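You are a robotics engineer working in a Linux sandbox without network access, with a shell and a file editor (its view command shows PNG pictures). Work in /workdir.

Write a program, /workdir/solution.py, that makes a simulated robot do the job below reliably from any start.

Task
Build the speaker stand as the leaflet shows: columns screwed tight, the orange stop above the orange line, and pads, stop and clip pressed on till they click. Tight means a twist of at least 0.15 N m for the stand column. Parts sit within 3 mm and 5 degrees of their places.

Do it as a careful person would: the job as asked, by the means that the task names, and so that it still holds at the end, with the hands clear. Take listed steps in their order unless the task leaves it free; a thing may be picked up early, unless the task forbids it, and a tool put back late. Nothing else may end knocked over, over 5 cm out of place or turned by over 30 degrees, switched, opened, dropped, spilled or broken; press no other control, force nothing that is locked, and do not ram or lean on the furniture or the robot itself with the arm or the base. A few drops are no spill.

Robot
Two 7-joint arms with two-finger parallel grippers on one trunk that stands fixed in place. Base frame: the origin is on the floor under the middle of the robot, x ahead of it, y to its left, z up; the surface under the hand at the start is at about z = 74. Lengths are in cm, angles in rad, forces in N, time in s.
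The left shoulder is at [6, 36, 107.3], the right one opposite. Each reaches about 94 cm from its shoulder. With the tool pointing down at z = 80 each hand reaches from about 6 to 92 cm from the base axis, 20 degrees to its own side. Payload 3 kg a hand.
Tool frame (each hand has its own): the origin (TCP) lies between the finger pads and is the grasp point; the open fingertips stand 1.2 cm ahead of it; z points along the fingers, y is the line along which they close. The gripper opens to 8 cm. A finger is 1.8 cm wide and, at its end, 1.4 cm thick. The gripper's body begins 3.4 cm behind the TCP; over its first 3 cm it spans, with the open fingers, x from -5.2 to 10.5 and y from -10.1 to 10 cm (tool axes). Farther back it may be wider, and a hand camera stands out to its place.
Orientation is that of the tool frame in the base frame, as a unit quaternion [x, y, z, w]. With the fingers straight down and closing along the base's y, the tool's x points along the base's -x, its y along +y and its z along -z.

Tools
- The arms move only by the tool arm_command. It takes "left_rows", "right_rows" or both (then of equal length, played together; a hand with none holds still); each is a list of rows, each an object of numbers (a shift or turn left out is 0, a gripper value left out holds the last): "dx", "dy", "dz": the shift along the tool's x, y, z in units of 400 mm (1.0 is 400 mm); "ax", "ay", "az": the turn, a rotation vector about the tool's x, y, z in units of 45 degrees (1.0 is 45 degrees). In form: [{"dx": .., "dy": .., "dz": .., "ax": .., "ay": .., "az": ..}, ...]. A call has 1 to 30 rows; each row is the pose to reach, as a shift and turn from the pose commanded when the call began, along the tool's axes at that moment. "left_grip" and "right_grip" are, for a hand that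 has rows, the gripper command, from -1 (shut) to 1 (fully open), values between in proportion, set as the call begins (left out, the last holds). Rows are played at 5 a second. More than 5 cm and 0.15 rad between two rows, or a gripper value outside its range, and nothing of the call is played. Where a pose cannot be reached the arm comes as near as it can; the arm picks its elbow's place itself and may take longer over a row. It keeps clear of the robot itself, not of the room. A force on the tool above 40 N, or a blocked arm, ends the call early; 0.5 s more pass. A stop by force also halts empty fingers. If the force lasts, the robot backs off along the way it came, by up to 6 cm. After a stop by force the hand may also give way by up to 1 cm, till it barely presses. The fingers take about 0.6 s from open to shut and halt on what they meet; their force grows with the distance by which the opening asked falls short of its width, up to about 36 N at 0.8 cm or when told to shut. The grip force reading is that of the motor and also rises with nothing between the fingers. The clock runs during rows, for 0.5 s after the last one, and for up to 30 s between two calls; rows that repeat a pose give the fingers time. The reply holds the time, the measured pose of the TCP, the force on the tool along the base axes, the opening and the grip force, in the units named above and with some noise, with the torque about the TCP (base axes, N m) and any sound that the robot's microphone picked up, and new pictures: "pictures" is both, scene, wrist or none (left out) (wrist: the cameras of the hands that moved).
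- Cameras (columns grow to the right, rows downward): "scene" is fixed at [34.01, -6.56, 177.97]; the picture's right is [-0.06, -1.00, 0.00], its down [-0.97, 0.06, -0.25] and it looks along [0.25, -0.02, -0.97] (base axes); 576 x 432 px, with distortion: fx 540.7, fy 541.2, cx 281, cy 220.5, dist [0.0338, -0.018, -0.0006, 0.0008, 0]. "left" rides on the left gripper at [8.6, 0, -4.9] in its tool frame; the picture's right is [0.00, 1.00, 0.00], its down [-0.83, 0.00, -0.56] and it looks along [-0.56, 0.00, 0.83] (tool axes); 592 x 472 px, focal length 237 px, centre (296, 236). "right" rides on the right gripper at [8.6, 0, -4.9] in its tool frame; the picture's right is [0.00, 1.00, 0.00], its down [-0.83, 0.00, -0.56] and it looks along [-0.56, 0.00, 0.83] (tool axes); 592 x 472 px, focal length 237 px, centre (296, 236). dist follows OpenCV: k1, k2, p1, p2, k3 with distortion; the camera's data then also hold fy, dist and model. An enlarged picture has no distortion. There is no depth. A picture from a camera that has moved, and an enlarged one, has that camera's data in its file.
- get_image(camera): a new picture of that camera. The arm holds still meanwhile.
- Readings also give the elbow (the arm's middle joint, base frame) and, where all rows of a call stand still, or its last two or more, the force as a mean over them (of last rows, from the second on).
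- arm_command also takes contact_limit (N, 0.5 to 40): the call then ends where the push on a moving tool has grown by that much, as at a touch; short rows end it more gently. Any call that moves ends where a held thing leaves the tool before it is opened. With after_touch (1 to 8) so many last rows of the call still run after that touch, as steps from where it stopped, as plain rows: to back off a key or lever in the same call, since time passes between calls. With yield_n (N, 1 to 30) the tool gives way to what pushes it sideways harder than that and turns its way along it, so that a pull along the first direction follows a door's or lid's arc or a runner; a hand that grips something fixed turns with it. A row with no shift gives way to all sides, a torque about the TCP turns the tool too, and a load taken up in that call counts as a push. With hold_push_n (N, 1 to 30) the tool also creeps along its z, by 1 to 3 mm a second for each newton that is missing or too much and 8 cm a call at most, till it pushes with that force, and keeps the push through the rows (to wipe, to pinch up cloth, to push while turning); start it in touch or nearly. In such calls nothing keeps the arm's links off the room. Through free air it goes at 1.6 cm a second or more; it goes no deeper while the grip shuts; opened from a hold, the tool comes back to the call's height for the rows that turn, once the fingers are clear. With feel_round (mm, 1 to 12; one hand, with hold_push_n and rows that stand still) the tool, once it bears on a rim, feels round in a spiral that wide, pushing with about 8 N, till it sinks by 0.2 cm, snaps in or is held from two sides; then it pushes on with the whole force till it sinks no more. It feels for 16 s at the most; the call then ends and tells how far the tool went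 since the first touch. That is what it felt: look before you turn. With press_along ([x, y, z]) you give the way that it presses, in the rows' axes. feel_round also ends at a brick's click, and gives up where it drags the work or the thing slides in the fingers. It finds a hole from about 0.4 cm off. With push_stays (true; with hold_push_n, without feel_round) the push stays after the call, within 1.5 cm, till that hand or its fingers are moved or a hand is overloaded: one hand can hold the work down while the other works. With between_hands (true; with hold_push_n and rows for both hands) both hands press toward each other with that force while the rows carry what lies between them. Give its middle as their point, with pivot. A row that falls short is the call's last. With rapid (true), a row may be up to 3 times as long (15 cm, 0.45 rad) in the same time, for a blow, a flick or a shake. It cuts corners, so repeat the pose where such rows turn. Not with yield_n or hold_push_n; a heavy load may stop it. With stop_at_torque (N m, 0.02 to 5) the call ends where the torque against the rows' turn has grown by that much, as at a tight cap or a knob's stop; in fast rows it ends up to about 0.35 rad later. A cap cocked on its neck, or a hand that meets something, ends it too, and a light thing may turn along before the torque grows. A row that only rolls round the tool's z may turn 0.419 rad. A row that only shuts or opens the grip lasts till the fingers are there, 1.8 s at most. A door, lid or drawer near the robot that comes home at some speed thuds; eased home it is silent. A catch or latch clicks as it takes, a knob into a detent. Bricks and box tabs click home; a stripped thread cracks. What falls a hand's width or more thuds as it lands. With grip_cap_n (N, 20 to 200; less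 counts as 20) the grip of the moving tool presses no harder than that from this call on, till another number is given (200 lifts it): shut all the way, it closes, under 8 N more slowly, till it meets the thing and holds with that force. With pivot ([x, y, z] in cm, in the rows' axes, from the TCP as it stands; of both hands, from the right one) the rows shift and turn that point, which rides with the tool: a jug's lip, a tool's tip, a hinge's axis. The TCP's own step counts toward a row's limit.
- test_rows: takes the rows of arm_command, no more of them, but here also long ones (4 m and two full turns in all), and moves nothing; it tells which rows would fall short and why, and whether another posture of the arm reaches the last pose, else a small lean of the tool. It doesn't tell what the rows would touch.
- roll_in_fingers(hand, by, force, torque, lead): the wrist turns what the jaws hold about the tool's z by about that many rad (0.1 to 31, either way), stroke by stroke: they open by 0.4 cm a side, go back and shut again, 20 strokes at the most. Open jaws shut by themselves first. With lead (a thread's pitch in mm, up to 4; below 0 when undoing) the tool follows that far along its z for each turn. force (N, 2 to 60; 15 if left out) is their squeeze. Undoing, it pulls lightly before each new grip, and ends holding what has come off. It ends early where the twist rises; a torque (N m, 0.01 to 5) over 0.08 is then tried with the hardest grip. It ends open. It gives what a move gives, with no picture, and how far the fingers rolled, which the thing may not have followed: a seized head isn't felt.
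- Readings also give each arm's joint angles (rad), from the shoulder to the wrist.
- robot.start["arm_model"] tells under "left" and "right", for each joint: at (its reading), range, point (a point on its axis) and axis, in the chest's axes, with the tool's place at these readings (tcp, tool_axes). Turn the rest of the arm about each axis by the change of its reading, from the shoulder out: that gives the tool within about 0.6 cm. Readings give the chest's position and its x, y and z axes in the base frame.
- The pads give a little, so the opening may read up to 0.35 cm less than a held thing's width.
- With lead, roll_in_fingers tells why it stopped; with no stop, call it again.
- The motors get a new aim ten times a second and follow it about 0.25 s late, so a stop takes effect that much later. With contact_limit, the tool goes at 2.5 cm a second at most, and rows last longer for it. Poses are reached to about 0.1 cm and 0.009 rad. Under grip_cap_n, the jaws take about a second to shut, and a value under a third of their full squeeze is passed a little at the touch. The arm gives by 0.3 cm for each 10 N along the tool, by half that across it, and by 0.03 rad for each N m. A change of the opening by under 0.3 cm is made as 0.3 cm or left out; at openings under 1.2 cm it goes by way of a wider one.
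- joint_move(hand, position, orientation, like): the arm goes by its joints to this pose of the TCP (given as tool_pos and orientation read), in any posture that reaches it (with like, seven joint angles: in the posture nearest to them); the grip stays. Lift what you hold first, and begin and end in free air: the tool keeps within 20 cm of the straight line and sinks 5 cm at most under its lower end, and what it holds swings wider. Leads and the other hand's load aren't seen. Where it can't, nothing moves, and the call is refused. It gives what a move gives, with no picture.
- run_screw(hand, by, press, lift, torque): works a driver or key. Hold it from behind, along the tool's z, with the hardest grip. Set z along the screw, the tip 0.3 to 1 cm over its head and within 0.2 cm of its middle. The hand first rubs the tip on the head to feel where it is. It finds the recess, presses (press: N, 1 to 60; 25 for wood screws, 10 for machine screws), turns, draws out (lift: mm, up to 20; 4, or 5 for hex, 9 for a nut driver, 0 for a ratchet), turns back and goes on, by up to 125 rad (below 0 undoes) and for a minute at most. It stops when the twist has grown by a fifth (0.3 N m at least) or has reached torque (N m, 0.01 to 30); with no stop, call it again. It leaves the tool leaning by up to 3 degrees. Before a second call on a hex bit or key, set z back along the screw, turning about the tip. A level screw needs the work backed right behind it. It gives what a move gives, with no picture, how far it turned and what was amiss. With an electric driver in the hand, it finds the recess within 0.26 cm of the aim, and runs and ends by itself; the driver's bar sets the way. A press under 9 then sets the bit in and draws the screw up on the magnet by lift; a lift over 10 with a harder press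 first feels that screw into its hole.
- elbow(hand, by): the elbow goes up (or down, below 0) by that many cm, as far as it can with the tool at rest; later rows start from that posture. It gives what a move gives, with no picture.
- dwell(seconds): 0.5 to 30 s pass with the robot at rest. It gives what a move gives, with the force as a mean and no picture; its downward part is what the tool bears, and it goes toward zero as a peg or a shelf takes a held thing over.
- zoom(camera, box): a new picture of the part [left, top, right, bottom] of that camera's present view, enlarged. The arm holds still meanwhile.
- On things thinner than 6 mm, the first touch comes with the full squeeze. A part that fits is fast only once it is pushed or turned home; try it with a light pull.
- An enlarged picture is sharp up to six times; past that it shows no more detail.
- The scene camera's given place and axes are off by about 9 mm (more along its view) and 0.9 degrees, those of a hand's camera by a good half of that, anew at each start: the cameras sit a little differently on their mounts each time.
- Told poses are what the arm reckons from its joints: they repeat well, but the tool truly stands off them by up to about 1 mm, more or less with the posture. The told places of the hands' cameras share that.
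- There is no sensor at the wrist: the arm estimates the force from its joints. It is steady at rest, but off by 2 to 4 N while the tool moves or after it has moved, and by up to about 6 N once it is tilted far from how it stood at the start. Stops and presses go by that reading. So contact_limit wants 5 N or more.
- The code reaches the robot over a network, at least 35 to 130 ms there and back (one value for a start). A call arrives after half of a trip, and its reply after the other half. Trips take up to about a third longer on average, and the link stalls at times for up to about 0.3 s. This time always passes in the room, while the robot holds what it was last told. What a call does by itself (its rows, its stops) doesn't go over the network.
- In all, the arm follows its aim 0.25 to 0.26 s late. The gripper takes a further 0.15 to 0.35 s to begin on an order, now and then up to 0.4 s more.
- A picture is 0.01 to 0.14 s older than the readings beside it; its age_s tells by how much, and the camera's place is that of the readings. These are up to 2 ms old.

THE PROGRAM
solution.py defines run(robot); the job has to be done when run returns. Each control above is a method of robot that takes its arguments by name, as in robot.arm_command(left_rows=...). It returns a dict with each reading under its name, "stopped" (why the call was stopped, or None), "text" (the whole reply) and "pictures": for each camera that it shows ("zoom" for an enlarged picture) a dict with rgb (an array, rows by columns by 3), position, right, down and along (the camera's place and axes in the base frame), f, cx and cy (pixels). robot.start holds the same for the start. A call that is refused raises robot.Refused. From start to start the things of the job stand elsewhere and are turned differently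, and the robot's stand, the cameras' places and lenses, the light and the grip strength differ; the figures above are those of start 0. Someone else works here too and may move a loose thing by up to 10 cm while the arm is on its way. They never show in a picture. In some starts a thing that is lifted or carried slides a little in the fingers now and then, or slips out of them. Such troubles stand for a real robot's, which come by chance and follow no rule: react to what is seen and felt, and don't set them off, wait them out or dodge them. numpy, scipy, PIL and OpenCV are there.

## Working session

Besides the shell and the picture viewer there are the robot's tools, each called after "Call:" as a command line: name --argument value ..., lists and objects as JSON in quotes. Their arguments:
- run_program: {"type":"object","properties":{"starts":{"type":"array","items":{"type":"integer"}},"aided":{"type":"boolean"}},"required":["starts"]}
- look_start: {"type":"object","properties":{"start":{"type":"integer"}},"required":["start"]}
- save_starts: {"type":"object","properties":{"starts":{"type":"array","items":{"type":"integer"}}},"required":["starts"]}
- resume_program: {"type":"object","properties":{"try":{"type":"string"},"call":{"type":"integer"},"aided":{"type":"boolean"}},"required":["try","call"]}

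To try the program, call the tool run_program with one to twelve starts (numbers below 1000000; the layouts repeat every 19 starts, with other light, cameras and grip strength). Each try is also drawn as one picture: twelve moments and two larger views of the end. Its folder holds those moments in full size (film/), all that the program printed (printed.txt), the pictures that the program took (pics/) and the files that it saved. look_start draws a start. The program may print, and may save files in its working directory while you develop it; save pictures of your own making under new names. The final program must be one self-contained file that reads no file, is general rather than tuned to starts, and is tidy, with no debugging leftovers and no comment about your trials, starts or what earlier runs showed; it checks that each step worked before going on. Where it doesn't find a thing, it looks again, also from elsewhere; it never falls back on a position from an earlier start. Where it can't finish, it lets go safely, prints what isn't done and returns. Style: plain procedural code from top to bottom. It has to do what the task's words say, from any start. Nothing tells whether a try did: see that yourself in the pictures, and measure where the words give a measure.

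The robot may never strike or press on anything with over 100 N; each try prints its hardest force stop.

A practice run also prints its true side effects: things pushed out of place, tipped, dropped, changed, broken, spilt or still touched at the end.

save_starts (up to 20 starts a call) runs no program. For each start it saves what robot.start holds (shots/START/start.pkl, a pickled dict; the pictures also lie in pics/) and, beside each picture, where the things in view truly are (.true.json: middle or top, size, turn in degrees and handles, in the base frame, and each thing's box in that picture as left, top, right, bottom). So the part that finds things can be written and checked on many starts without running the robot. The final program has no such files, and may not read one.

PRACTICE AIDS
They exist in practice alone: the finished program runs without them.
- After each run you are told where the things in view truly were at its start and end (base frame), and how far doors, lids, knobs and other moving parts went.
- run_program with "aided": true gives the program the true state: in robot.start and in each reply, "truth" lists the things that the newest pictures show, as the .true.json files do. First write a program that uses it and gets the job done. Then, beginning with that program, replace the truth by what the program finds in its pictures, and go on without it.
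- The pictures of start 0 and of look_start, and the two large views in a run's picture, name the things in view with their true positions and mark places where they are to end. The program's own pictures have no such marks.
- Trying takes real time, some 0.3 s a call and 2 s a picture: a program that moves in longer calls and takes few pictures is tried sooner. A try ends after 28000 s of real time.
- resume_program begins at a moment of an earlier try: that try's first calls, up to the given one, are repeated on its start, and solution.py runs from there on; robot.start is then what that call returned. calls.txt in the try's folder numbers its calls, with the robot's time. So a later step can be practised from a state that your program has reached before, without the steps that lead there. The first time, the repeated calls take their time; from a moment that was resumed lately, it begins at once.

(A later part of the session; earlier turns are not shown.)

View /workdir/runs/001_start0/pics/001_zoom.png

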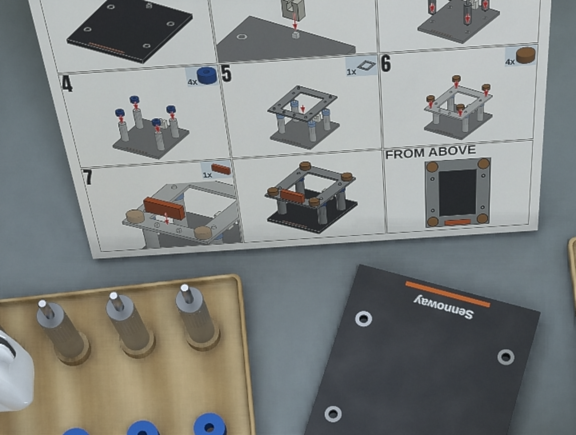

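View /workdir/runs/001_start0/pics/008_zoom.png

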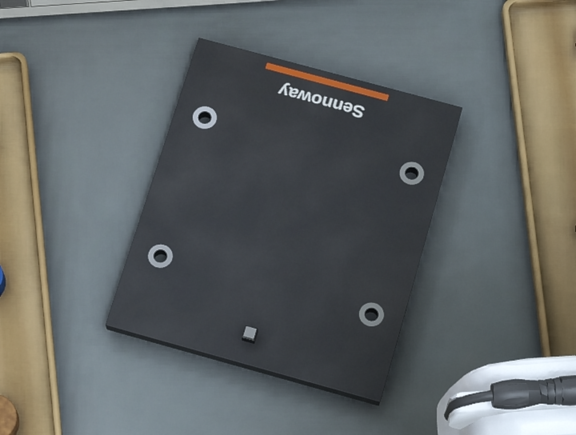

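View /workdir/runs/001_start0/pics/009_zoom.png

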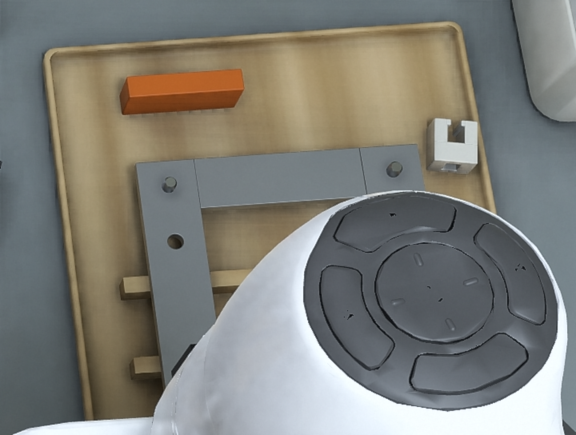

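View /workdir/runs/001_start0/pics/010_zoom.png

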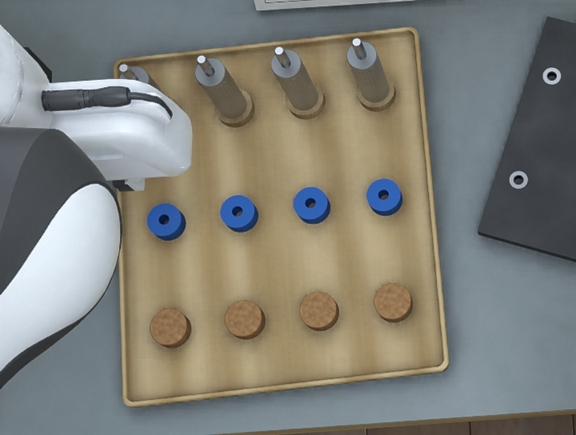

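View /workdir/runs/001_start0/film.png

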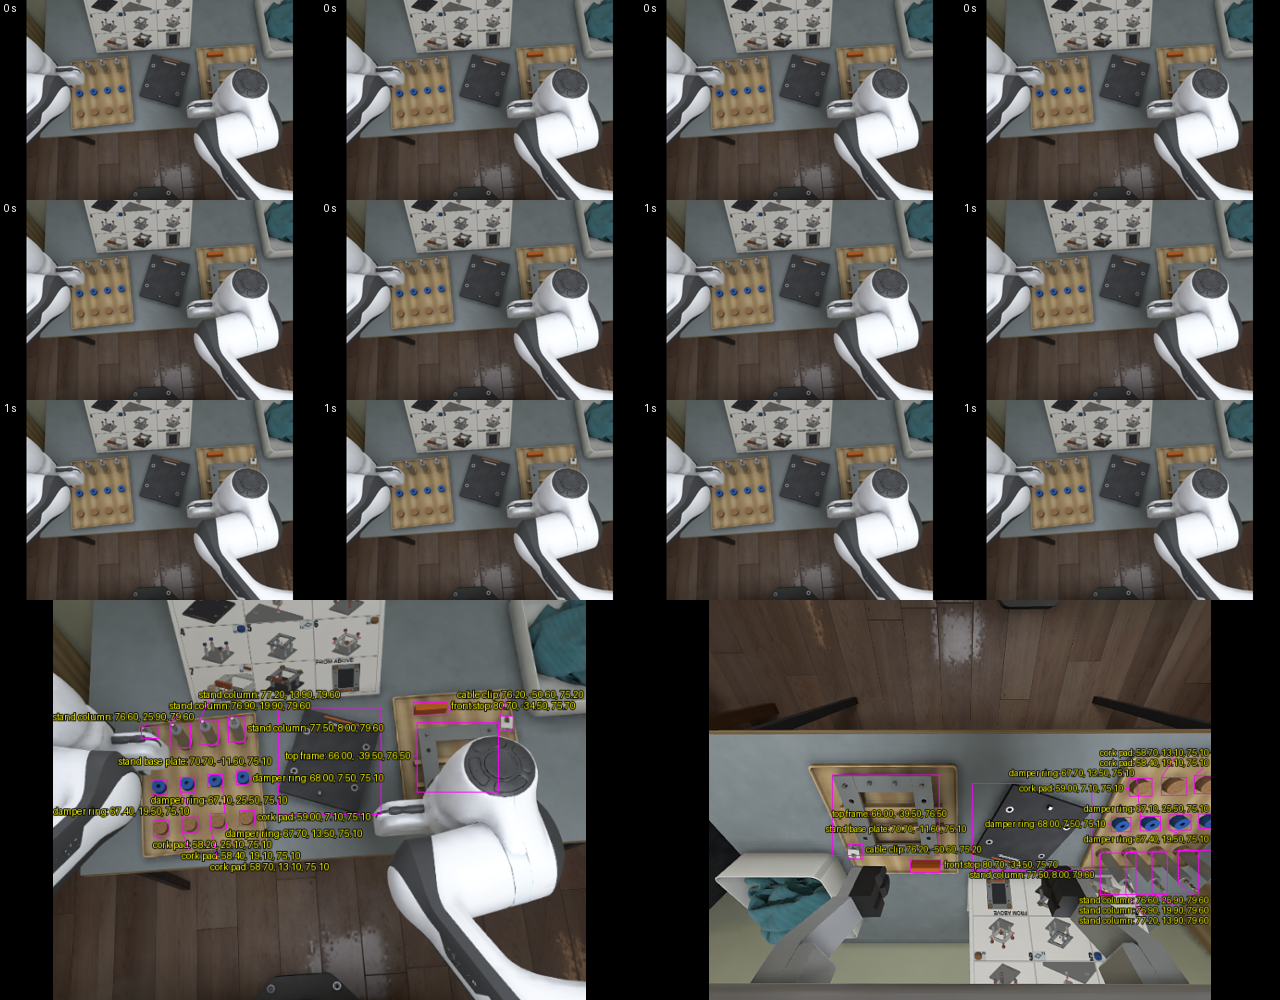

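```bash
cd /workdir; cat > mont.py <<'EOF'
import sys
from PIL import Image, ImageDraw
def mont(files,out,cols=3,scale=1.0,labels=None):
    ims=[Image.open(f).convert('RGB') if isinstance(f,str) else Image.fromarray(f) for f in files]
    ims=[i.resize((int(i.width*scale),int(i.height*scale)),Image.LANCZOS) for i in ims]
    w=max(i.width for i in ims);h=max(i.height for i in ims)
    rows=(len(ims)+cols-1)//cols
    M=Image.new('RGB',(w*cols,h*rows))
    d=ImageDraw.Draw(M)
    for k,i in enumerate(ims):
        M.paste(i,((k%cols)*w,(k//cols)*h))
        lab=labels[k] if labels else (files[k][-32:] if isinstance(files[k],str) else str(k))
        d.text(((k%cols)*w+2,(k//cols)*h+2),lab,fill=(255,255,0))
    M.save(out)
if __name__=='__main__':
    mont(sys.argv[4:],sys.argv[1],int(sys.argv[2]),float(sys.argv[3]))
EOF
python3 mont.py pics/m1.png 3 1 shots/{1,2,3,4,5,6,7,8,9}/pics/000_scene.png
python3 mont.py pics/m2.png 3 1 shots/{10,11,12,13,14,15,16,17,18}/pics/000_scene.png
python3 - <<'EOF'
import json,pickle
for s in range(19):
    th={}
    for c in ('scene','left','right'):
        for t in json.load(open(f'shots/{s}/pics/000_{c}.true.json'))['things']:
            th[(t['name'],tuple(t['centre']))]=t
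    st=pickle.load(open(f'shots/{s}/start.pkl','rb'))
    print('==',s,st['left_tool_pos'],st['right_tool_pos'],st['chest position'],st['pictures']['scene']['position'],st['pictures']['scene']['rgb'].shape,st['pictures']['left']['rgb'].shape,round(st['pictures']['left']['f']))
    names={}
    for (n,c),t in th.items(): names.setdefault(n,[]).append(t)
    for n in sorted(names):
        ts=names[n]
        print('  ',n,len(ts),ts[0]['size'],'yaw',ts[0]['yaw'],'tilt',set(t['tilt'] for t in ts),ts[0]['foot_top_z'],[t['centre'][:2] for t in ts][::3])
EOF
```

```text
== 0 [62.39, 24.9, 99.98] [48.91, -25.67, 101.91] [-0.01, 0.01, 107.3] [ 34.01  -6.56 177.97] (432, 576, 3) (472, 592, 3) 237
   cable clip 1 [2.6, 1.6, 2.8] yaw 80.0 tilt {90} [74.4, 76.0] [[76.2, -50.6]]
   cork pad 4 [3.0, 3.0, 1.4] yaw -87.0 tilt {0} [74.4, 75.8] [[58.2, 25.1], [59.0, 7.1]]
   damper ring 4 [2.8, 2.7, 1.4] yaw -87.0 tilt {0} [74.4, 75.8] [[67.1, 25.5], [68.0, 7.5]]
   front stop 1 [7.0, 1.4, 2.6] yaw -90.0 tilt {0} [74.4, 77.0] [[80.7, -34.5]]
   stand base plate 1 [17.4, 20.0, 2.2] yaw 70.0 tilt {0} [74.0, 76.2] [[70.7, -11.6]]
   stand column 4 [2.4, 2.4, 10.3] yaw -87.0 tilt {0} [74.5, 84.8] [[76.6, 25.9], [77.5, 8.0]]
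   top frame 1 [17.0, 20.0, 1.4] yaw -90.0 tilt {0} [75.8, 77.2] [[66.0, -39.5]]
== 1 [49.02, 16.25, 104.22] [56.61, -37.65, 102.94] [-0.0, 0.02, 107.31] [ 18.27 -52.65 206.28] (432, 576, 3) (472, 592, 3) 237
   cable clip 1 [2.6, 1.6, 2.8] yaw 89.0 tilt {90} [74.4, 76.0] [[63.5, -49.1]]
   cork pad 4 [3.0, 3.0, 1.4] yaw -86.0 tilt {0} [74.4, 75.8] [[44.1, 15.1], [45.5, -2.8]]
   damper ring 4 [2.8, 2.7, 1.4] yaw -86.0 tilt {0} [74.4, 75.8] [[53.1, 15.8], [54.5, -2.1]]
   front stop 1 [7.0, 1.4, 2.6] yaw -83.0 tilt {0} [74.4, 77.0] [[63.2, -43.0]]
   stand base plate 1 [17.4, 20.0, 2.2] yaw 88.0 tilt {0} [74.0, 76.2] [[45.4, -22.9]]
   stand column 4 [2.4, 2.4, 10.3] yaw -86.0 tilt {0} [74.5, 84.8] [[62.5, 16.5], [63.9, -1.4]]
   top frame 1 [17.0, 20.0, 1.4] yaw -83.0 tilt {0} [75.8, 77.2] [[49.2, -49.8]]
== 2 [48.37, 17.19, 100.73] [52.33, -18.07, 100.51] [0.01, -0.01, 107.31] [ 36.9  -17.25 181.26] (432, 576, 3) (472, 592, 3) 237
   cable clip 1 [2.6, 1.6, 2.8] yaw -67.0 tilt {90} [74.4, 76.0] [[75.3, -51.4]]
   cork pad 4 [3.0, 3.0, 1.4] yaw -89.0 tilt {0} [74.4, 75.8] [[52.9, 23.2], [53.3, 5.2]]
   damper ring 4 [2.8, 2.7, 1.4] yaw -89.0 tilt {0} [74.4, 75.8] [[61.9, 23.4], [62.3, 5.4]]
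   front stop 1 [7.0, 1.4, 2.6] yaw -92.0 tilt {0} [74.4, 77.0] [[76.3, -35.8]]
   stand base plate 1 [17.4, 20.0, 2.2] yaw 103.0 tilt {0} [74.0, 76.2] [[65.9, -11.3]]
   stand column 4 [2.4, 2.4, 10.3] yaw -89.0 tilt {0} [74.5, 84.8] [[71.4, 23.6], [71.8, 5.6]]
   top frame 1 [17.0, 20.0, 1.4] yaw -165.0 tilt {2} [75.2, 77.5] [[59.2, -48.6]]
== 3 [51.13, 26.38, 100.79] [54.84, -15.12, 98.96] [0.01, -0.0, 107.31] [ 30.37 -11.6  177.13] (432, 576, 3) (472, 592, 3) 237
   cable clip 1 [2.6, 1.6, 2.8] yaw 47.0 tilt {90} [74.4, 76.0] [[75.1, -35.9]]
   cork pad 4 [3.0, 3.0, 1.4] yaw -90.0 tilt {0} [74.4, 75.8] [[56.3, 35.5], [56.2, 17.5]]
   damper ring 4 [2.8, 2.7, 1.4] yaw -90.0 tilt {0} [74.4, 75.8] [[65.3, 35.4], [65.2, 17.4]]
   front stop 1 [7.0, 1.4, 2.6] yaw -90.0 tilt {0} [74.4, 77.0] [[76.2, -24.2]]
   stand base plate 1 [17.4, 20.0, 2.2] yaw 67.0 tilt {0} [74.0, 76.2] [[62.9, -2.1]]
   stand column 4 [2.4, 2.4, 10.3] yaw -90.0 tilt {0} [74.5, 84.8] [[74.8, 35.4], [74.7, 17.4]]
   top frame 1 [17.0, 20.0, 1.4] yaw 142.0 tilt {2} [75.2, 77.7] [[59.4, -31.3]]
== 4 [49.68, 22.04, 100.26] [48.05, -20.34, 99.53] [-0.0, 0.0, 107.31] [ 16.1  -26.18 173.08] (432, 576, 3) (472, 592, 3) 237
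   cable clip 1 [2.6, 1.6, 2.8] yaw -79.0 tilt {90} [74.4, 76.0] [[64.7, -44.7]]
   cork pad 4 [3.0, 3.0, 1.4] yaw -92.0 tilt {0} [74.4, 75.8] [[43.8, 24.0], [43.1, 6.0]]
   damper ring 4 [2.8, 2.7, 1.4] yaw -92.0 tilt {0} [74.4, 75.8] [[52.8, 23.7], [52.1, 5.7]]
   front stop 1 [7.0, 1.4, 2.6] yaw -93.0 tilt {0} [74.4, 77.0] [[65.6, -34.7]]
   stand base plate 1 [17.4, 20.0, 2.2] yaw -93.0 tilt {0} [74.0, 76.2] [[53.2, -10.9]]
   stand column 4 [2.4, 2.4, 10.3] yaw -92.0 tilt {0} [74.5, 84.8] [[62.3, 23.4], [61.6, 5.4]]
   top frame 1 [17.0, 20.0, 1.4] yaw -19.0 tilt {0} [75.8, 77.2] [[51.0, -41.4]]
== 5 [56.12, 16.36, 105.79] [48.61, -21.91, 103.97] [0.01, 0.01, 107.29] [ 25.89 -27.25 178.35] (432, 576, 3) (472, 592, 3) 237
   cable clip 1 [2.6, 1.6, 2.8] yaw 70.0 tilt {90} [74.4, 76.0] [[59.2, -53.4]]
   cork pad 4 [3.0, 3.0, 1.4] yaw -90.0 tilt {0} [74.4, 75.8] [[40.5, 19.5], [40.5, 1.5]]
   damper ring 4 [2.8, 2.7, 1.4] yaw -90.0 tilt {0} [74.4, 75.8] [[49.5, 19.5], [49.5, 1.5]]
   front stop 1 [7.0, 1.4, 2.6] yaw -91.0 tilt {0} [74.4, 77.0] [[61.1, -40.8]]
   stand base plate 1 [17.4, 20.0, 2.2] yaw -79.0 tilt {0} [74.0, 76.2] [[49.8, -15.0]]
   stand column 4 [2.4, 2.4, 10.3] yaw -90.0 tilt {0} [74.5, 84.8] [[59.0, 19.5], [59.0, 1.5]]
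   top frame 1 [17.0, 20.0, 1.4] yaw 102.0 tilt {0} [75.8, 77.2] [[44.9, -47.9]]
== 6 [65.31, 20.31, 100.37] [49.63, -20.37, 105.49] [-0.02, -0.0, 107.27] [ 10.21 -23.84 215.14] (432, 576, 3) (472, 592, 3) 237
   cable clip 1 [2.6, 1.6, 2.8] yaw -161.0 tilt {90} [74.4, 76.0] [[59.7, -40.1]]
   cork pad 4 [3.0, 3.0, 1.4] yaw -88.0 tilt {0} [74.4, 75.8] [[40.5, 23.4], [41.0, 5.4]]
   damper ring 4 [2.8, 2.7, 1.4] yaw -88.0 tilt {0} [74.4, 75.8] [[49.5, 23.7], [50.0, 5.7]]
   front stop 1 [7.0, 1.4, 2.6] yaw -85.0 tilt {0} [74.4, 77.0] [[58.8, -34.1]]
   stand base plate 1 [17.4, 20.0, 2.2] yaw -82.0 tilt {0} [74.0, 76.2] [[50.0, -13.2]]
   stand column 4 [2.4, 2.4, 10.3] yaw -88.0 tilt {0} [74.5, 84.8] [[58.9, 24.0], [59.5, 6.0]]
   top frame 1 [17.0, 20.0, 1.4] yaw 136.0 tilt {2} [75.2, 77.5] [[42.0, -48.9]]
== 7 [57.17, 20.8, 106.54] [58.18, -28.16, 101.13] [-0.02, -0.0, 107.29] [ 31.82 -23.42 177.91] (432, 576, 3) (472, 592, 3) 237
   cable clip 1 [2.6, 1.6, 2.8] yaw -12.0 tilt {90} [74.4, 76.0] [[67.5, -43.8]]
   cork pad 4 [3.0, 3.0, 1.4] yaw -88.0 tilt {0} [74.4, 75.8] [[42.8, 25.1], [43.3, 7.1]]
   damper ring 4 [2.8, 2.7, 1.4] yaw -88.0 tilt {0} [74.4, 75.8] [[51.7, 25.4], [52.3, 7.4]]
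   front stop 1 [7.0, 1.4, 2.6] yaw -90.0 tilt {0} [74.4, 77.0] [[65.7, -34.5]]
   stand base plate 1 [17.4, 20.0, 2.2] yaw 72.0 tilt {0} [74.0, 76.2] [[56.3, -12.4]]
   stand column 4 [2.4, 2.4, 10.3] yaw -88.0 tilt {0} [74.5, 84.8] [[61.2, 25.7], [61.8, 7.7]]
   top frame 1 [17.0, 20.0, 1.4] yaw -90.0 tilt {0} [75.8, 77.2] [[51.0, -39.5]]
== 8 [49.87, 21.83, 108.1] [58.52, -24.32, 99.8] [0.0, 0.01, 107.31] [ 32.39 -19.72 211.43] (432, 576, 3) (472, 592, 3) 237
   cable clip 1 [2.6, 1.6, 2.8] yaw 110.0 tilt {90} [74.4, 76.0] [[79.5, -52.3]]
   cork pad 4 [3.0, 3.0, 1.4] yaw -90.0 tilt {0} [74.4, 75.8] [[58.8, 18.9], [58.9, 0.9]]
   damper ring 4 [2.8, 2.7, 1.4] yaw -90.0 tilt {0} [74.4, 75.8] [[67.8, 18.9], [67.9, 0.9]]
   front stop 1 [7.0, 1.4, 2.6] yaw -91.0 tilt {0} [74.4, 77.0] [[80.4, -39.4]]
   stand base plate 1 [17.4, 20.0, 2.2] yaw -110.0 tilt {0} [74.0, 76.2] [[67.0, -17.2]]
   stand column 4 [2.4, 2.4, 10.3] yaw -90.0 tilt {0} [74.5, 84.8] [[77.3, 19.0], [77.4, 1.0]]
   top frame 1 [17.0, 20.0, 1.4] yaw 177.0 tilt {0} [75.8, 77.2] [[64.5, -46.0]]
== 9 [59.19, 23.11, 108.34] [49.02, -21.44, 98.95] [-0.01, -0.0, 107.31] [ 39.19  -2.68 178.59] (432, 576, 3) (472, 592, 3) 237
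   cable clip 1 [2.6, 1.6, 2.8] yaw -92.0 tilt {0} [74.4, 77.2] [[79.5, -51.7]]
   cork pad 4 [3.0, 3.0, 1.4] yaw -91.0 tilt {0} [74.4, 75.8] [[58.0, 19.4], [57.6, 1.4]]
   damper ring 4 [2.8, 2.7, 1.4] yaw -91.0 tilt {0} [74.4, 75.8] [[67.0, 19.2], [66.6, 1.2]]
   front stop 1 [7.0, 1.4, 2.6] yaw -92.0 tilt {0} [74.4, 77.0] [[79.8, -40.7]]
   stand base plate 1 [17.4, 20.0, 2.2] yaw -85.0 tilt {0} [74.0, 76.2] [[70.3, -19.7]]
   stand column 4 [2.4, 2.4, 10.3] yaw -91.0 tilt {0} [74.5, 84.8] [[76.5, 19.0], [76.1, 1.0]]
   top frame 1 [17.0, 20.0, 1.4] yaw -97.0 tilt {2} [75.2, 77.6] [[60.8, -52.8]]
== 10 [54.45, 20.31, 108.59] [57.11, -31.09, 105.58] [-0.01, -0.0, 107.27] [  -9.79 -102.92  157.03] (432, 576, 3) (472, 592, 3) 237
   cable clip 1 [2.6, 1.6, 2.8] yaw -125.0 tilt {90} [74.4, 76.0] [[62.6, -51.0]]
   cork pad 4 [3.0, 3.0, 1.4] yaw -90.0 tilt {0} [74.4, 75.8] [[43.2, 20.9], [43.3, 2.9]]
   damper ring 4 [2.8, 2.7, 1.4] yaw -90.0 tilt {0} [74.4, 75.8] [[52.2, 20.9], [52.3, 2.9]]
   front stop 1 [7.0, 1.4, 2.6] yaw -90.0 tilt {0} [74.4, 77.0] [[64.8, -40.8]]
   stand base plate 1 [17.4, 20.0, 2.2] yaw -86.0 tilt {0} [74.0, 76.2] [[57.1, -15.7]]
   stand column 4 [2.4, 2.4, 10.3] yaw -90.0 tilt {0} [74.5, 84.8] [[61.7, 21.0], [61.8, 3.0]]
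   top frame 1 [17.0, 20.0, 1.4] yaw -90.0 tilt {0} [75.8, 77.2] [[50.0, -45.8]]
== 11 [58.6, 31.81, 99.95] [62.27, -29.13, 103.26] [-0.02, 0.02, 107.29] [  5.54 -69.59 143.65] (432, 576, 3) (472, 592, 3) 237
   cable clip 1 [2.6, 1.6, 2.8] yaw -169.0 tilt {90} [74.4, 76.0] [[70.4, -48.8]]
   cork pad 4 [3.0, 3.0, 1.4] yaw -93.0 tilt {0} [74.4, 75.8] [[49.7, 26.4], [48.8, 8.4]]
   damper ring 4 [2.8, 2.7, 1.4] yaw -93.0 tilt {0} [74.4, 75.8] [[58.7, 25.9], [57.7, 7.9]]
   front stop 1 [7.0, 1.4, 2.6] yaw -88.0 tilt {0} [74.4, 77.0] [[68.7, -34.8]]
   stand base plate 1 [17.4, 20.0, 2.2] yaw -72.0 tilt {0} [74.0, 76.2] [[56.9, -11.1]]
   stand column 4 [2.4, 2.4, 10.3] yaw -93.0 tilt {0} [74.5, 84.8] [[68.2, 25.4], [67.2, 7.4]]
   top frame 1 [17.0, 20.0, 1.4] yaw -88.0 tilt {0} [75.8, 77.2] [[54.2, -40.4]]
== 12 [57.57, 30.58, 106.53] [53.99, -17.46, 100.12] [0.01, 0.02, 107.29] [ 28.89 -13.7  183.68] (432, 576, 3) (472, 592, 3) 237
   cable clip 1 [2.6, 1.6, 2.8] yaw -64.0 tilt {90} [74.4, 76.0] [[63.0, -50.8]]
   cork pad 4 [3.0, 3.0, 1.4] yaw -89.0 tilt {0} [74.4, 75.8] [[44.5, 25.5], [44.9, 7.5]]
   damper ring 4 [2.8, 2.7, 1.4] yaw -89.0 tilt {0} [74.4, 75.8] [[53.5, 25.7], [53.9, 7.7]]
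   front stop 1 [7.0, 1.4, 2.6] yaw -93.0 tilt {0} [74.4, 77.0] [[63.8, -36.1]]
   stand base plate 1 [17.4, 20.0, 2.2] yaw -83.0 tilt {0} [74.0, 76.2] [[48.6, -9.4]]
   stand column 4 [2.4, 2.4, 10.3] yaw -89.0 tilt {0} [74.5, 84.8] [[63.0, 25.9], [63.4, 7.9]]
   top frame 1 [17.0, 20.0, 1.4] yaw -105.0 tilt {3} [75.0, 77.6] [[46.2, -48.6]]
== 13 [53.98, 24.13, 99.72] [47.98, -27.07, 98.78] [0.0, -0.0, 107.29] [ -8.4  -80.57 114.5 ] (432, 576, 3) (472, 592, 3) 237
   cable clip 1 [2.6, 1.6, 2.8] yaw 146.0 tilt {90} [74.4, 76.0] [[76.7, -47.9]]
   cork pad 4 [3.0, 3.0, 1.4] yaw -90.0 tilt {0} [74.4, 75.8] [[53.9, 20.3], [53.9, 2.3]]
   damper ring 4 [2.8, 2.7, 1.4] yaw -90.0 tilt {0} [74.4, 75.8] [[62.9, 20.3], [62.9, 2.3]]
   front stop 1 [7.0, 1.4, 2.6] yaw -87.0 tilt {0} [74.4, 77.0] [[74.7, -38.5]]
   stand base plate 1 [17.4, 20.0, 2.2] yaw 89.0 tilt {0} [74.0, 76.2] [[59.6, -18.8]]
   stand column 4 [2.4, 2.4, 10.3] yaw -90.0 tilt {0} [74.5, 84.8] [[72.4, 20.3], [72.4, 2.3]]
   top frame 1 [17.0, 20.0, 1.4] yaw 166.0 tilt {2} [75.1, 77.5] [[56.4, -52.4]]
== 14 [45.22, 26.52, 100.85] [60.78, -18.88, 101.57] [-0.01, 0.01, 107.3] [   1.5  -101.43  152.82] (432, 576, 3) (472, 592, 3) 237
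   cable clip 1 [2.6, 1.6, 2.8] yaw -86.0 tilt {0} [74.4, 77.2] [[65.0, -38.8]]
   cork pad 4 [3.0, 3.0, 1.4] yaw -96.0 tilt {0} [74.4, 75.8] [[45.0, 30.9], [43.0, 13.0]]
   damper ring 4 [2.8, 2.7, 1.4] yaw -96.0 tilt {0} [74.4, 75.8] [[53.9, 29.9], [51.9, 12.0]]
   front stop 1 [7.0, 1.4, 2.6] yaw -86.0 tilt {0} [74.4, 77.0] [[64.2, -27.8]]
   stand base plate 1 [17.4, 20.0, 2.2] yaw -85.0 tilt {0} [74.0, 76.2] [[53.7, -5.9]]
   stand column 4 [2.4, 2.4, 10.3] yaw -96.0 tilt {0} [74.5, 84.8] [[63.4, 28.9], [61.4, 11.0]]
   top frame 1 [17.0, 20.0, 1.4] yaw 85.0 tilt {0} [75.8, 77.2] [[50.2, -36.2]]
== 15 [48.17, 23.05, 108.52] [53.31, -22.14, 104.29] [0.01, -0.02, 107.3] [  1.79 -62.53 145.54] (432, 576, 3) (472, 592, 3) 237
   cable clip 1 [2.6, 1.6, 2.8] yaw 141.0 tilt {90} [74.4, 76.0] [[65.2, -37.7]]
   cork pad 4 [3.0, 3.0, 1.4] yaw -93.0 tilt {0} [74.4, 75.8] [[45.2, 31.3], [44.3, 13.3]]
   damper ring 4 [2.8, 2.7, 1.4] yaw -93.0 tilt {0} [74.4, 75.8] [[54.2, 30.8], [53.3, 12.8]]
   front stop 1 [7.0, 1.4, 2.6] yaw -92.0 tilt {0} [74.4, 77.0] [[65.1, -30.2]]
   stand base plate 1 [17.4, 20.0, 2.2] yaw -74.0 tilt {0} [74.0, 76.2] [[53.1, -6.6]]
   stand column 4 [2.4, 2.4, 10.3] yaw -93.0 tilt {0} [74.5, 84.8] [[63.7, 30.3], [62.8, 12.4]]
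   top frame 1 [17.0, 20.0, 1.4] yaw 67.0 tilt {0} [75.8, 77.2] [[49.8, -36.7]]
== 16 [57.41, 30.37, 104.35] [62.68, -14.52, 106.16] [0.0, -0.01, 107.29] [ 45.02 -20.19 177.7 ] (432, 576, 3) (472, 592, 3) 237
   cable clip 1 [2.6, 1.6, 2.8] yaw -145.0 tilt {90} [74.4, 76.0] [[79.1, -38.7]]
   cork pad 4 [3.0, 3.0, 1.4] yaw -90.0 tilt {0} [74.4, 75.8] [[59.9, 30.0], [59.8, 12.0]]
   damper ring 4 [2.8, 2.7, 1.4] yaw -90.0 tilt {0} [74.4, 75.8] [[68.9, 29.9], [68.8, 11.9]]
   front stop 1 [7.0, 1.4, 2.6] yaw -92.0 tilt {0} [74.4, 77.0] [[80.5, -28.8]]
   stand base plate 1 [17.4, 20.0, 2.2] yaw -83.0 tilt {0} [74.0, 76.2] [[63.8, -6.5]]
   stand column 4 [2.4, 2.4, 10.3] yaw -90.0 tilt {0} [74.5, 84.8] [[78.4, 29.9], [78.3, 11.9]]
   top frame 1 [17.0, 20.0, 1.4] yaw 156.0 tilt {3} [75.0, 77.8] [[60.8, -34.0]]
== 17 [50.55, 35.13, 100.59] [56.93, -18.14, 103.25] [-0.02, -0.01, 107.3] [ 28.25   7.98 178.45] (432, 576, 3) (472, 592, 3) 237
   cable clip 1 [2.6, 1.6, 2.8] yaw -151.0 tilt {90} [74.4, 76.0] [[64.9, -40.2]]
   cork pad 4 [3.0, 3.0, 1.4] yaw -89.0 tilt {0} [74.4, 75.8] [[45.7, 34.0], [46.0, 16.0]]
   damper ring 4 [2.8, 2.7, 1.4] yaw -89.0 tilt {0} [74.4, 75.8] [[54.7, 34.1], [55.0, 16.1]]
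   front stop 1 [7.0, 1.4, 2.6] yaw -90.0 tilt {0} [74.4, 77.0] [[65.7, -24.5]]
   stand base plate 1 [17.4, 20.0, 2.2] yaw -118.0 tilt {0} [74.0, 76.2] [[48.7, -2.0]]
   stand column 4 [2.4, 2.4, 10.3] yaw -89.0 tilt {0} [74.5, 84.8] [[64.2, 34.3], [64.5, 16.3]]
   top frame 1 [17.0, 20.0, 1.4] yaw -109.0 tilt {0} [75.8, 77.2] [[49.9, -31.2]]
== 18 [53.23, 10.4, 98.01] [61.15, -29.79, 105.15] [0.01, 0.01, 107.31] [ 39.67 -33.36 178.8 ] (432, 576, 3) (472, 592, 3) 237
   cable clip 1 [2.6, 1.6, 2.8] yaw 137.0 tilt {90} [74.4, 76.0] [[73.2, -54.9]]
   cork pad 4 [3.0, 3.0, 1.4] yaw -88.0 tilt {0} [74.4, 75.8] [[53.2, 14.2], [53.7, -3.8]]
   damper ring 4 [2.8, 2.7, 1.4] yaw -88.0 tilt {0} [74.4, 75.8] [[62.2, 14.4], [62.7, -3.6]]
   front stop 1 [7.0, 1.4, 2.6] yaw -88.0 tilt {0} [74.4, 77.0] [[74.5, -45.6]]
   stand base plate 1 [17.4, 20.0, 2.2] yaw -98.0 tilt {0} [74.0, 76.2] [[64.9, -20.8]]
   stand column 4 [2.4, 2.4, 10.3] yaw -88.0 tilt {0} [74.5, 84.8] [[71.7, 14.7], [72.2, -3.3]]
   top frame 1 [17.0, 20.0, 1.4] yaw -94.0 tilt {0} [75.8, 77.2] [[59.2, -55.2]]
```

View /workdir/pics/m1.png

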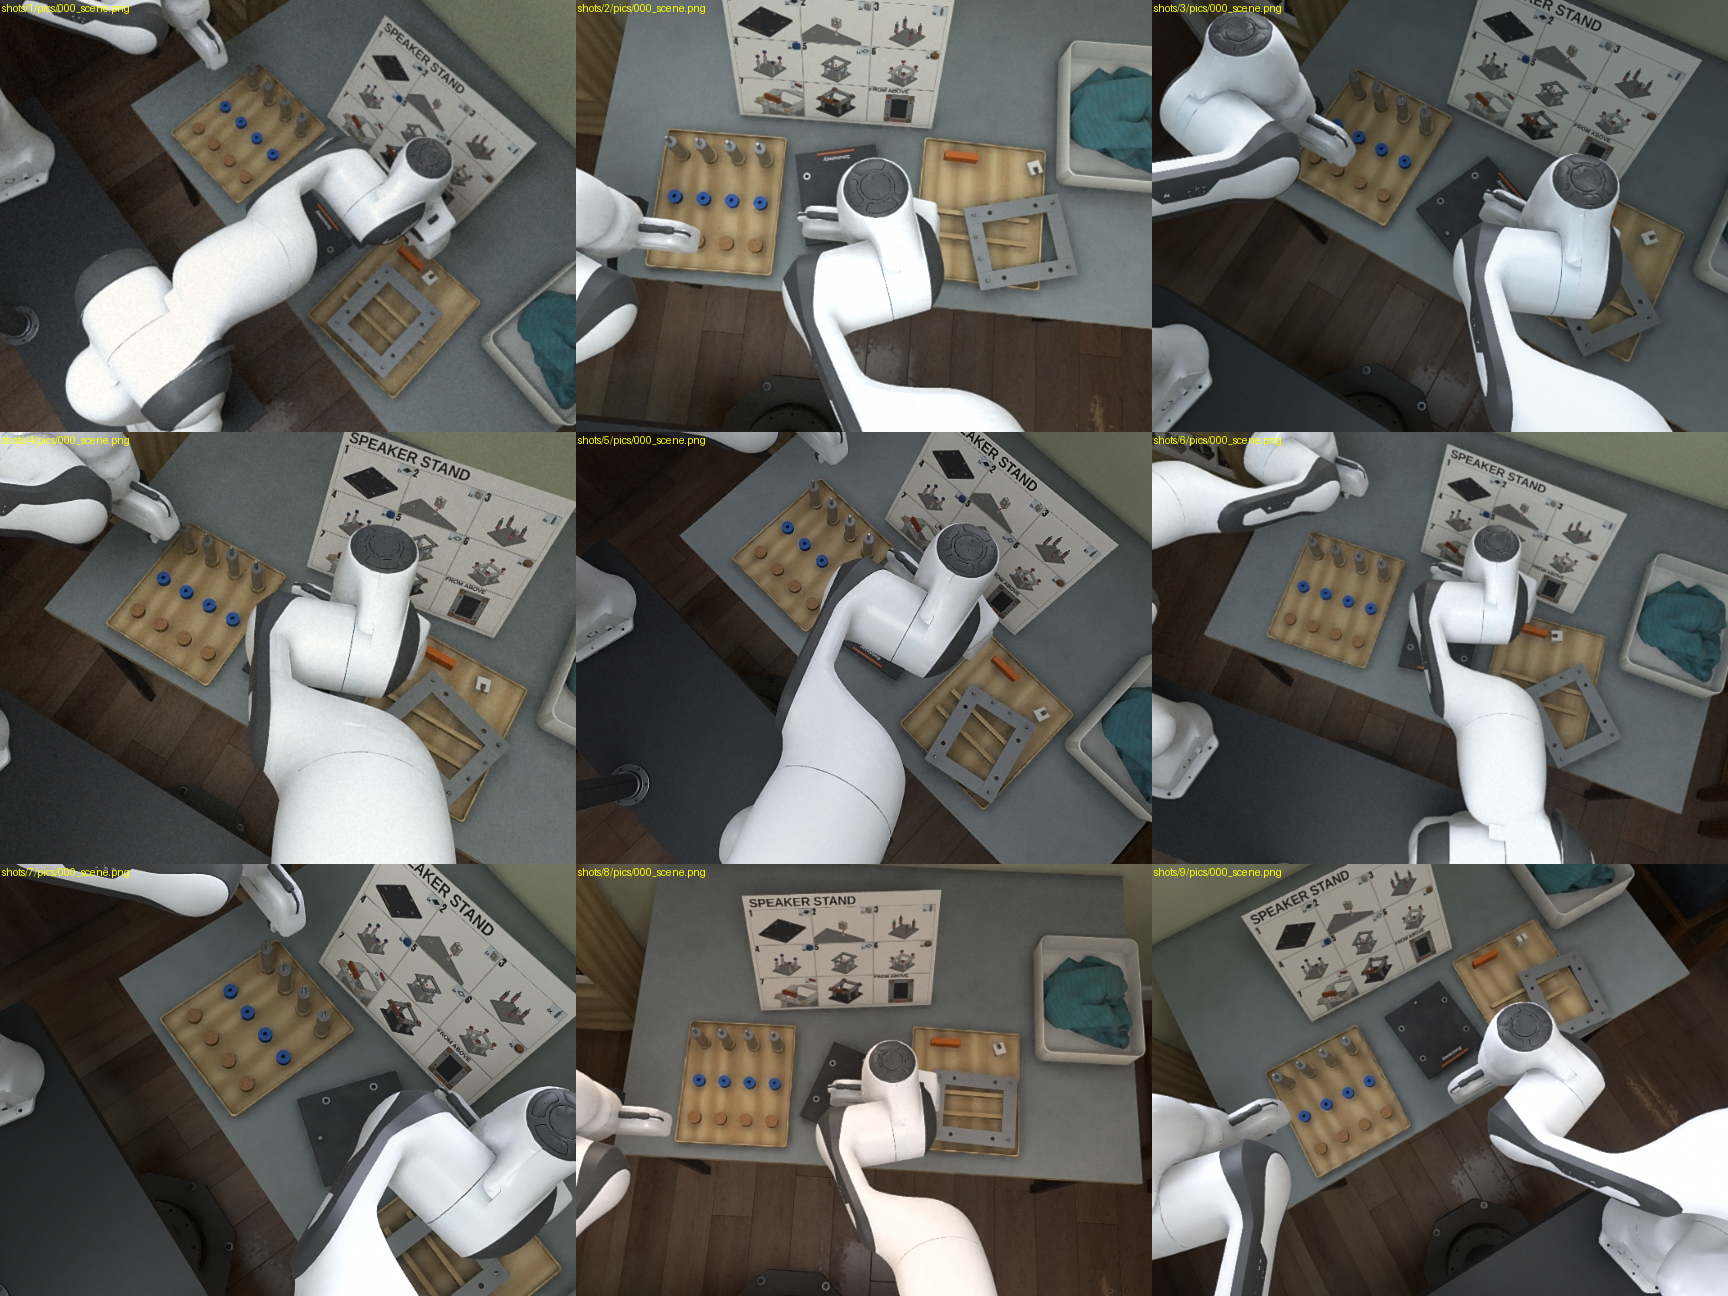

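View /workdir/pics/m2.png

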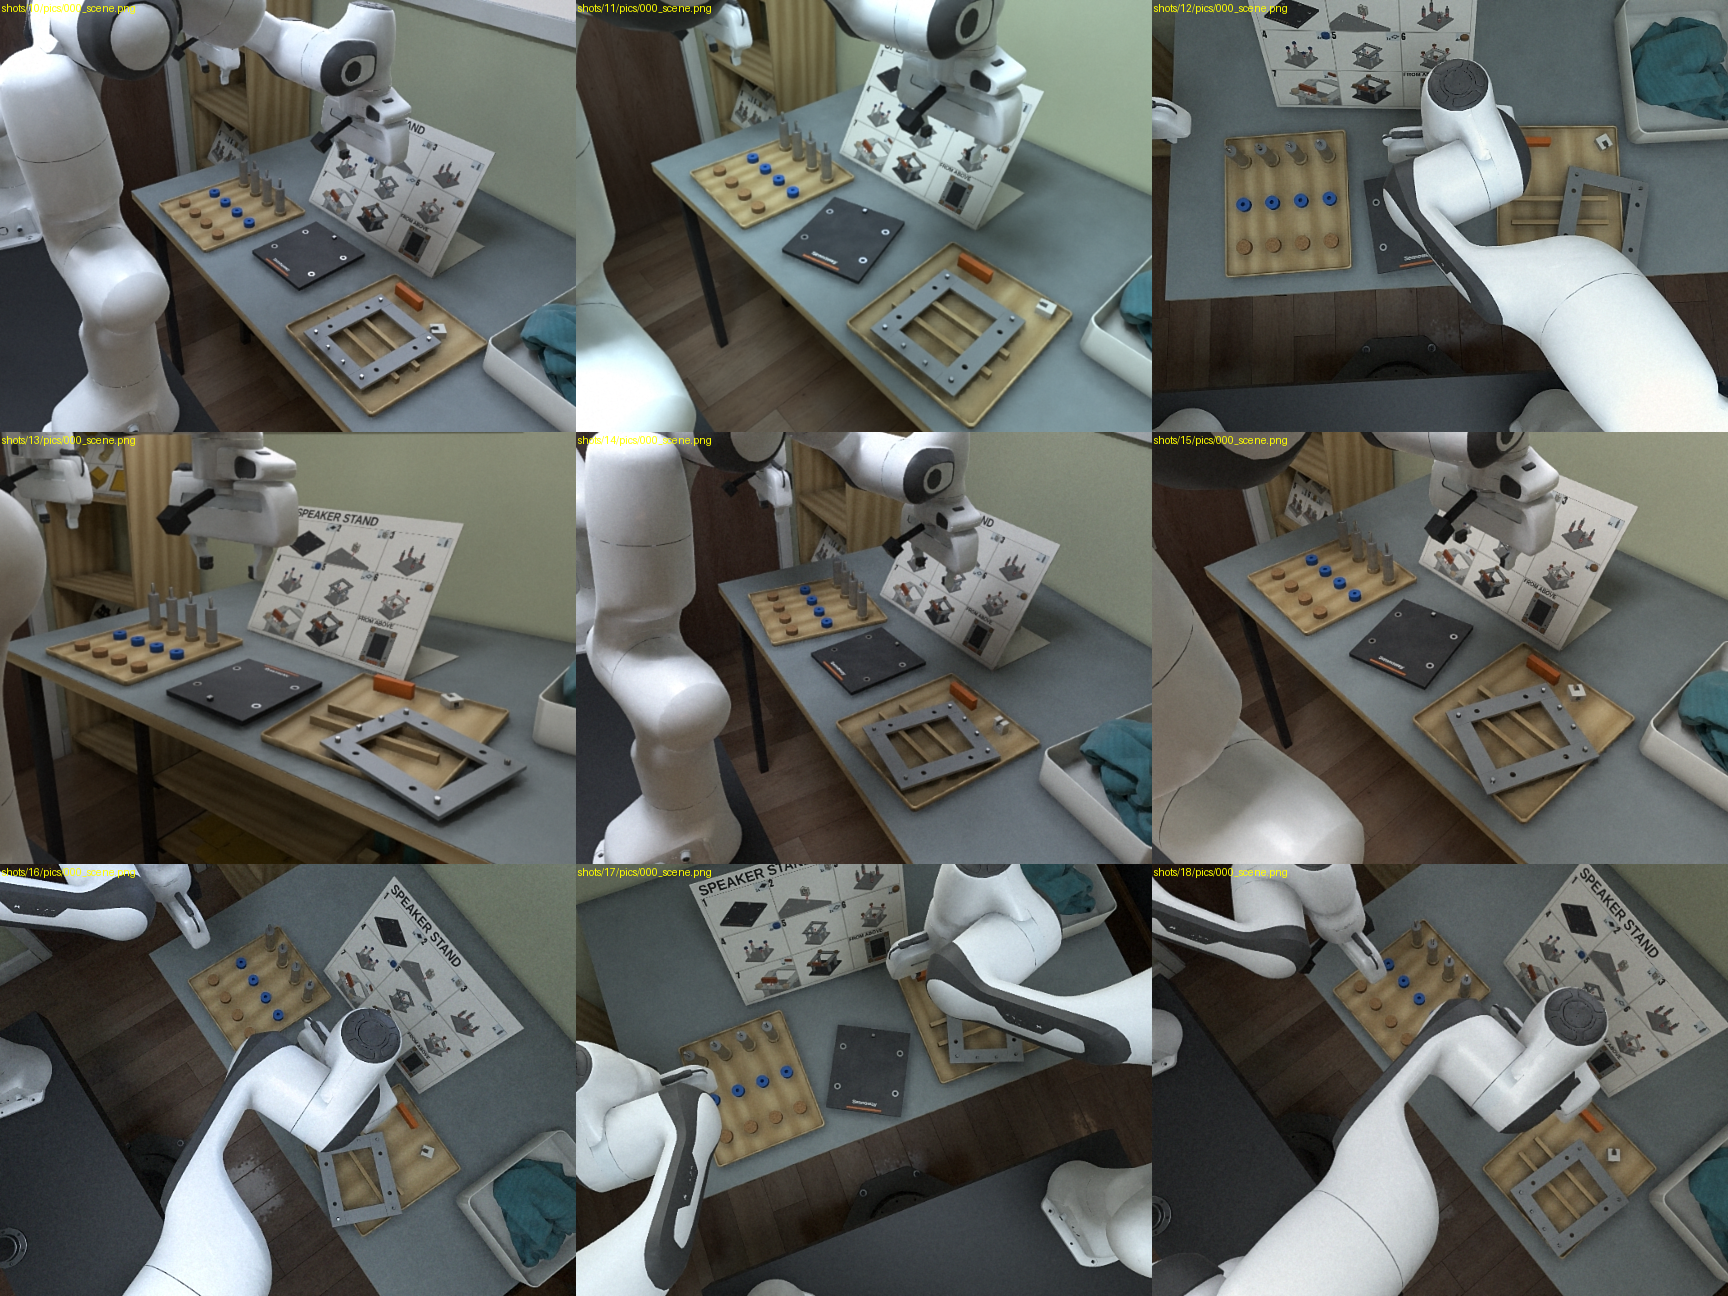

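```bash
cd /workdir; cat > solution.py <<'EOF'
import numpy as np
from PIL import Image
def run(robot):
    for j in range(3):
        for i in range(3):
            x=165+i*64; y=38+j*34
            r=robot.zoom(camera='scene',box=[x,y,x+76,y+48])
EOF
```

```text
(no output)
```

Call:
run_program --starts '[8]' --aided true

```text
start 8: the program ran to its end; ended at 0 s after 9 calls; force stops 0; side effects: none; picture: runs/003_start8/film.png
truly, at the start (base frame, cm): stand base plate middle [67.0, -17.2, 75.1], turned -110.0 degrees; top frame middle [64.5, -46.0, 76.5], turned 177.0 degrees; damper ring middle [67.8, 18.9, 75.1], turned -90.0 degrees; damper ring middle [67.8, 12.9, 75.1], turned -90.0 degrees; damper ring middle [67.9, 6.9, 75.1], turned -90.0 degrees; damper ring middle [67.9, 0.9, 75.1], turned -90.0 degrees; stand column middle [77.3, 19.0, 79.6], turned -90.0 degrees; cork pad middle [58.8, 18.9, 75.1], turned -90.0 degrees; stand column middle [77.3, 13.0, 79.6], turned -90.0 degrees; cork pad middle [58.8, 12.9, 75.1], turned -90.0 degrees; stand column middle [77.4, 7.0, 79.6], turned -90.0 degrees; cork pad middle [58.9, 6.9, 75.1], turned -90.0 degrees; stand column middle [77.4, 1.0, 79.6], turned -90.0 degrees; cork pad middle [58.9, 0.9, 75.1], turned -90.0 degrees; front stop middle [80.4, -39.4, 75.7], turned -91.0 degrees; cable clip middle [79.5, -52.3, 75.2], turned 110.0 degrees
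truly, at the end (base frame, cm): stand base plate middle [67.0, -17.2, 75.1], turned -110.0 degrees; top frame middle [64.5, -46.0, 76.5], turned 177.0 degrees; damper ring middle [67.8, 18.9, 75.1], turned -90.0 degrees; damper ring middle [67.8, 12.9, 75.1], turned -90.0 degrees; damper ring middle [67.9, 6.9, 75.1], turned -90.0 degrees; damper ring middle [67.9, 0.9, 75.1], turned -90.0 degrees; stand column middle [77.3, 19.0, 79.6], turned -90.0 degrees; cork pad middle [58.8, 18.9, 75.1], turned -90.0 degrees; stand column middle [77.3, 13.0, 79.6], turned -90.0 degrees; cork pad middle [58.8, 12.9, 75.1], turned -90.0 degrees; stand column middle [77.4, 7.0, 79.6], turned -90.0 degrees; cork pad middle [58.9, 6.9, 75.1], turned -90.0 degrees; stand column middle [77.4, 1.0, 79.6], turned -90.0 degrees; cork pad middle [58.9, 0.9, 75.1], turned -90.0 degrees; front stop middle [80.4, -39.4, 75.7], turned -91.0 degrees; cable clip middle [79.5, -52.3, 75.2], turned 110.0 degrees
```

Call:
look_start --start 13

```text
clock: 0.0
left_tool_pos: [53.98, 24.13, 99.72]
left_orientation: [0.0, 1.0, 0.0, 0.0]
left_contact_force: [0.0, 0.0, 0.0]
left_ft_torque: [0.0, 0.0, 0.0]
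left_opening: 8.0
left_finger_force: 0.1
left_joint angles: [0.124, -0.065, 0.119, 2.349, 0.01, 0.857, 0.236]
left_elbow: [12.0, 34.29, 139.39]
right_tool_pos: [47.98, -27.07, 98.78]
right_orientation: [0.0, 1.0, 0.0, 0.0]
right_contact_force: [0.0, 0.0, 0.0]
right_ft_torque: [0.0, 0.0, 0.0]
right_opening: 8.0
right_finger_force: 0.0
right_joint angles: [0.106, -0.237, 0.105, 2.567, 0.033, 0.812, 0.185]
right_elbow: [6.41, -35.09, 139.9]
chest position: [0.0, -0.0, 107.29]
chest axes: [[1.0, 0.0, 0.0], [0.0, 1.0, 0.0], [0.0, 0.0, 1.0]]
pictures: runs/004_start13/pics/000_scene.png, runs/004_start13/pics/000_right.png, runs/004_start13/pics/000_left.png
```

```bash
cd /workdir; python3 mont.py pics/m1.png 3 1 runs/003_start8/pics/00[1-9]_zoom.png
```

```text
(no output)
```

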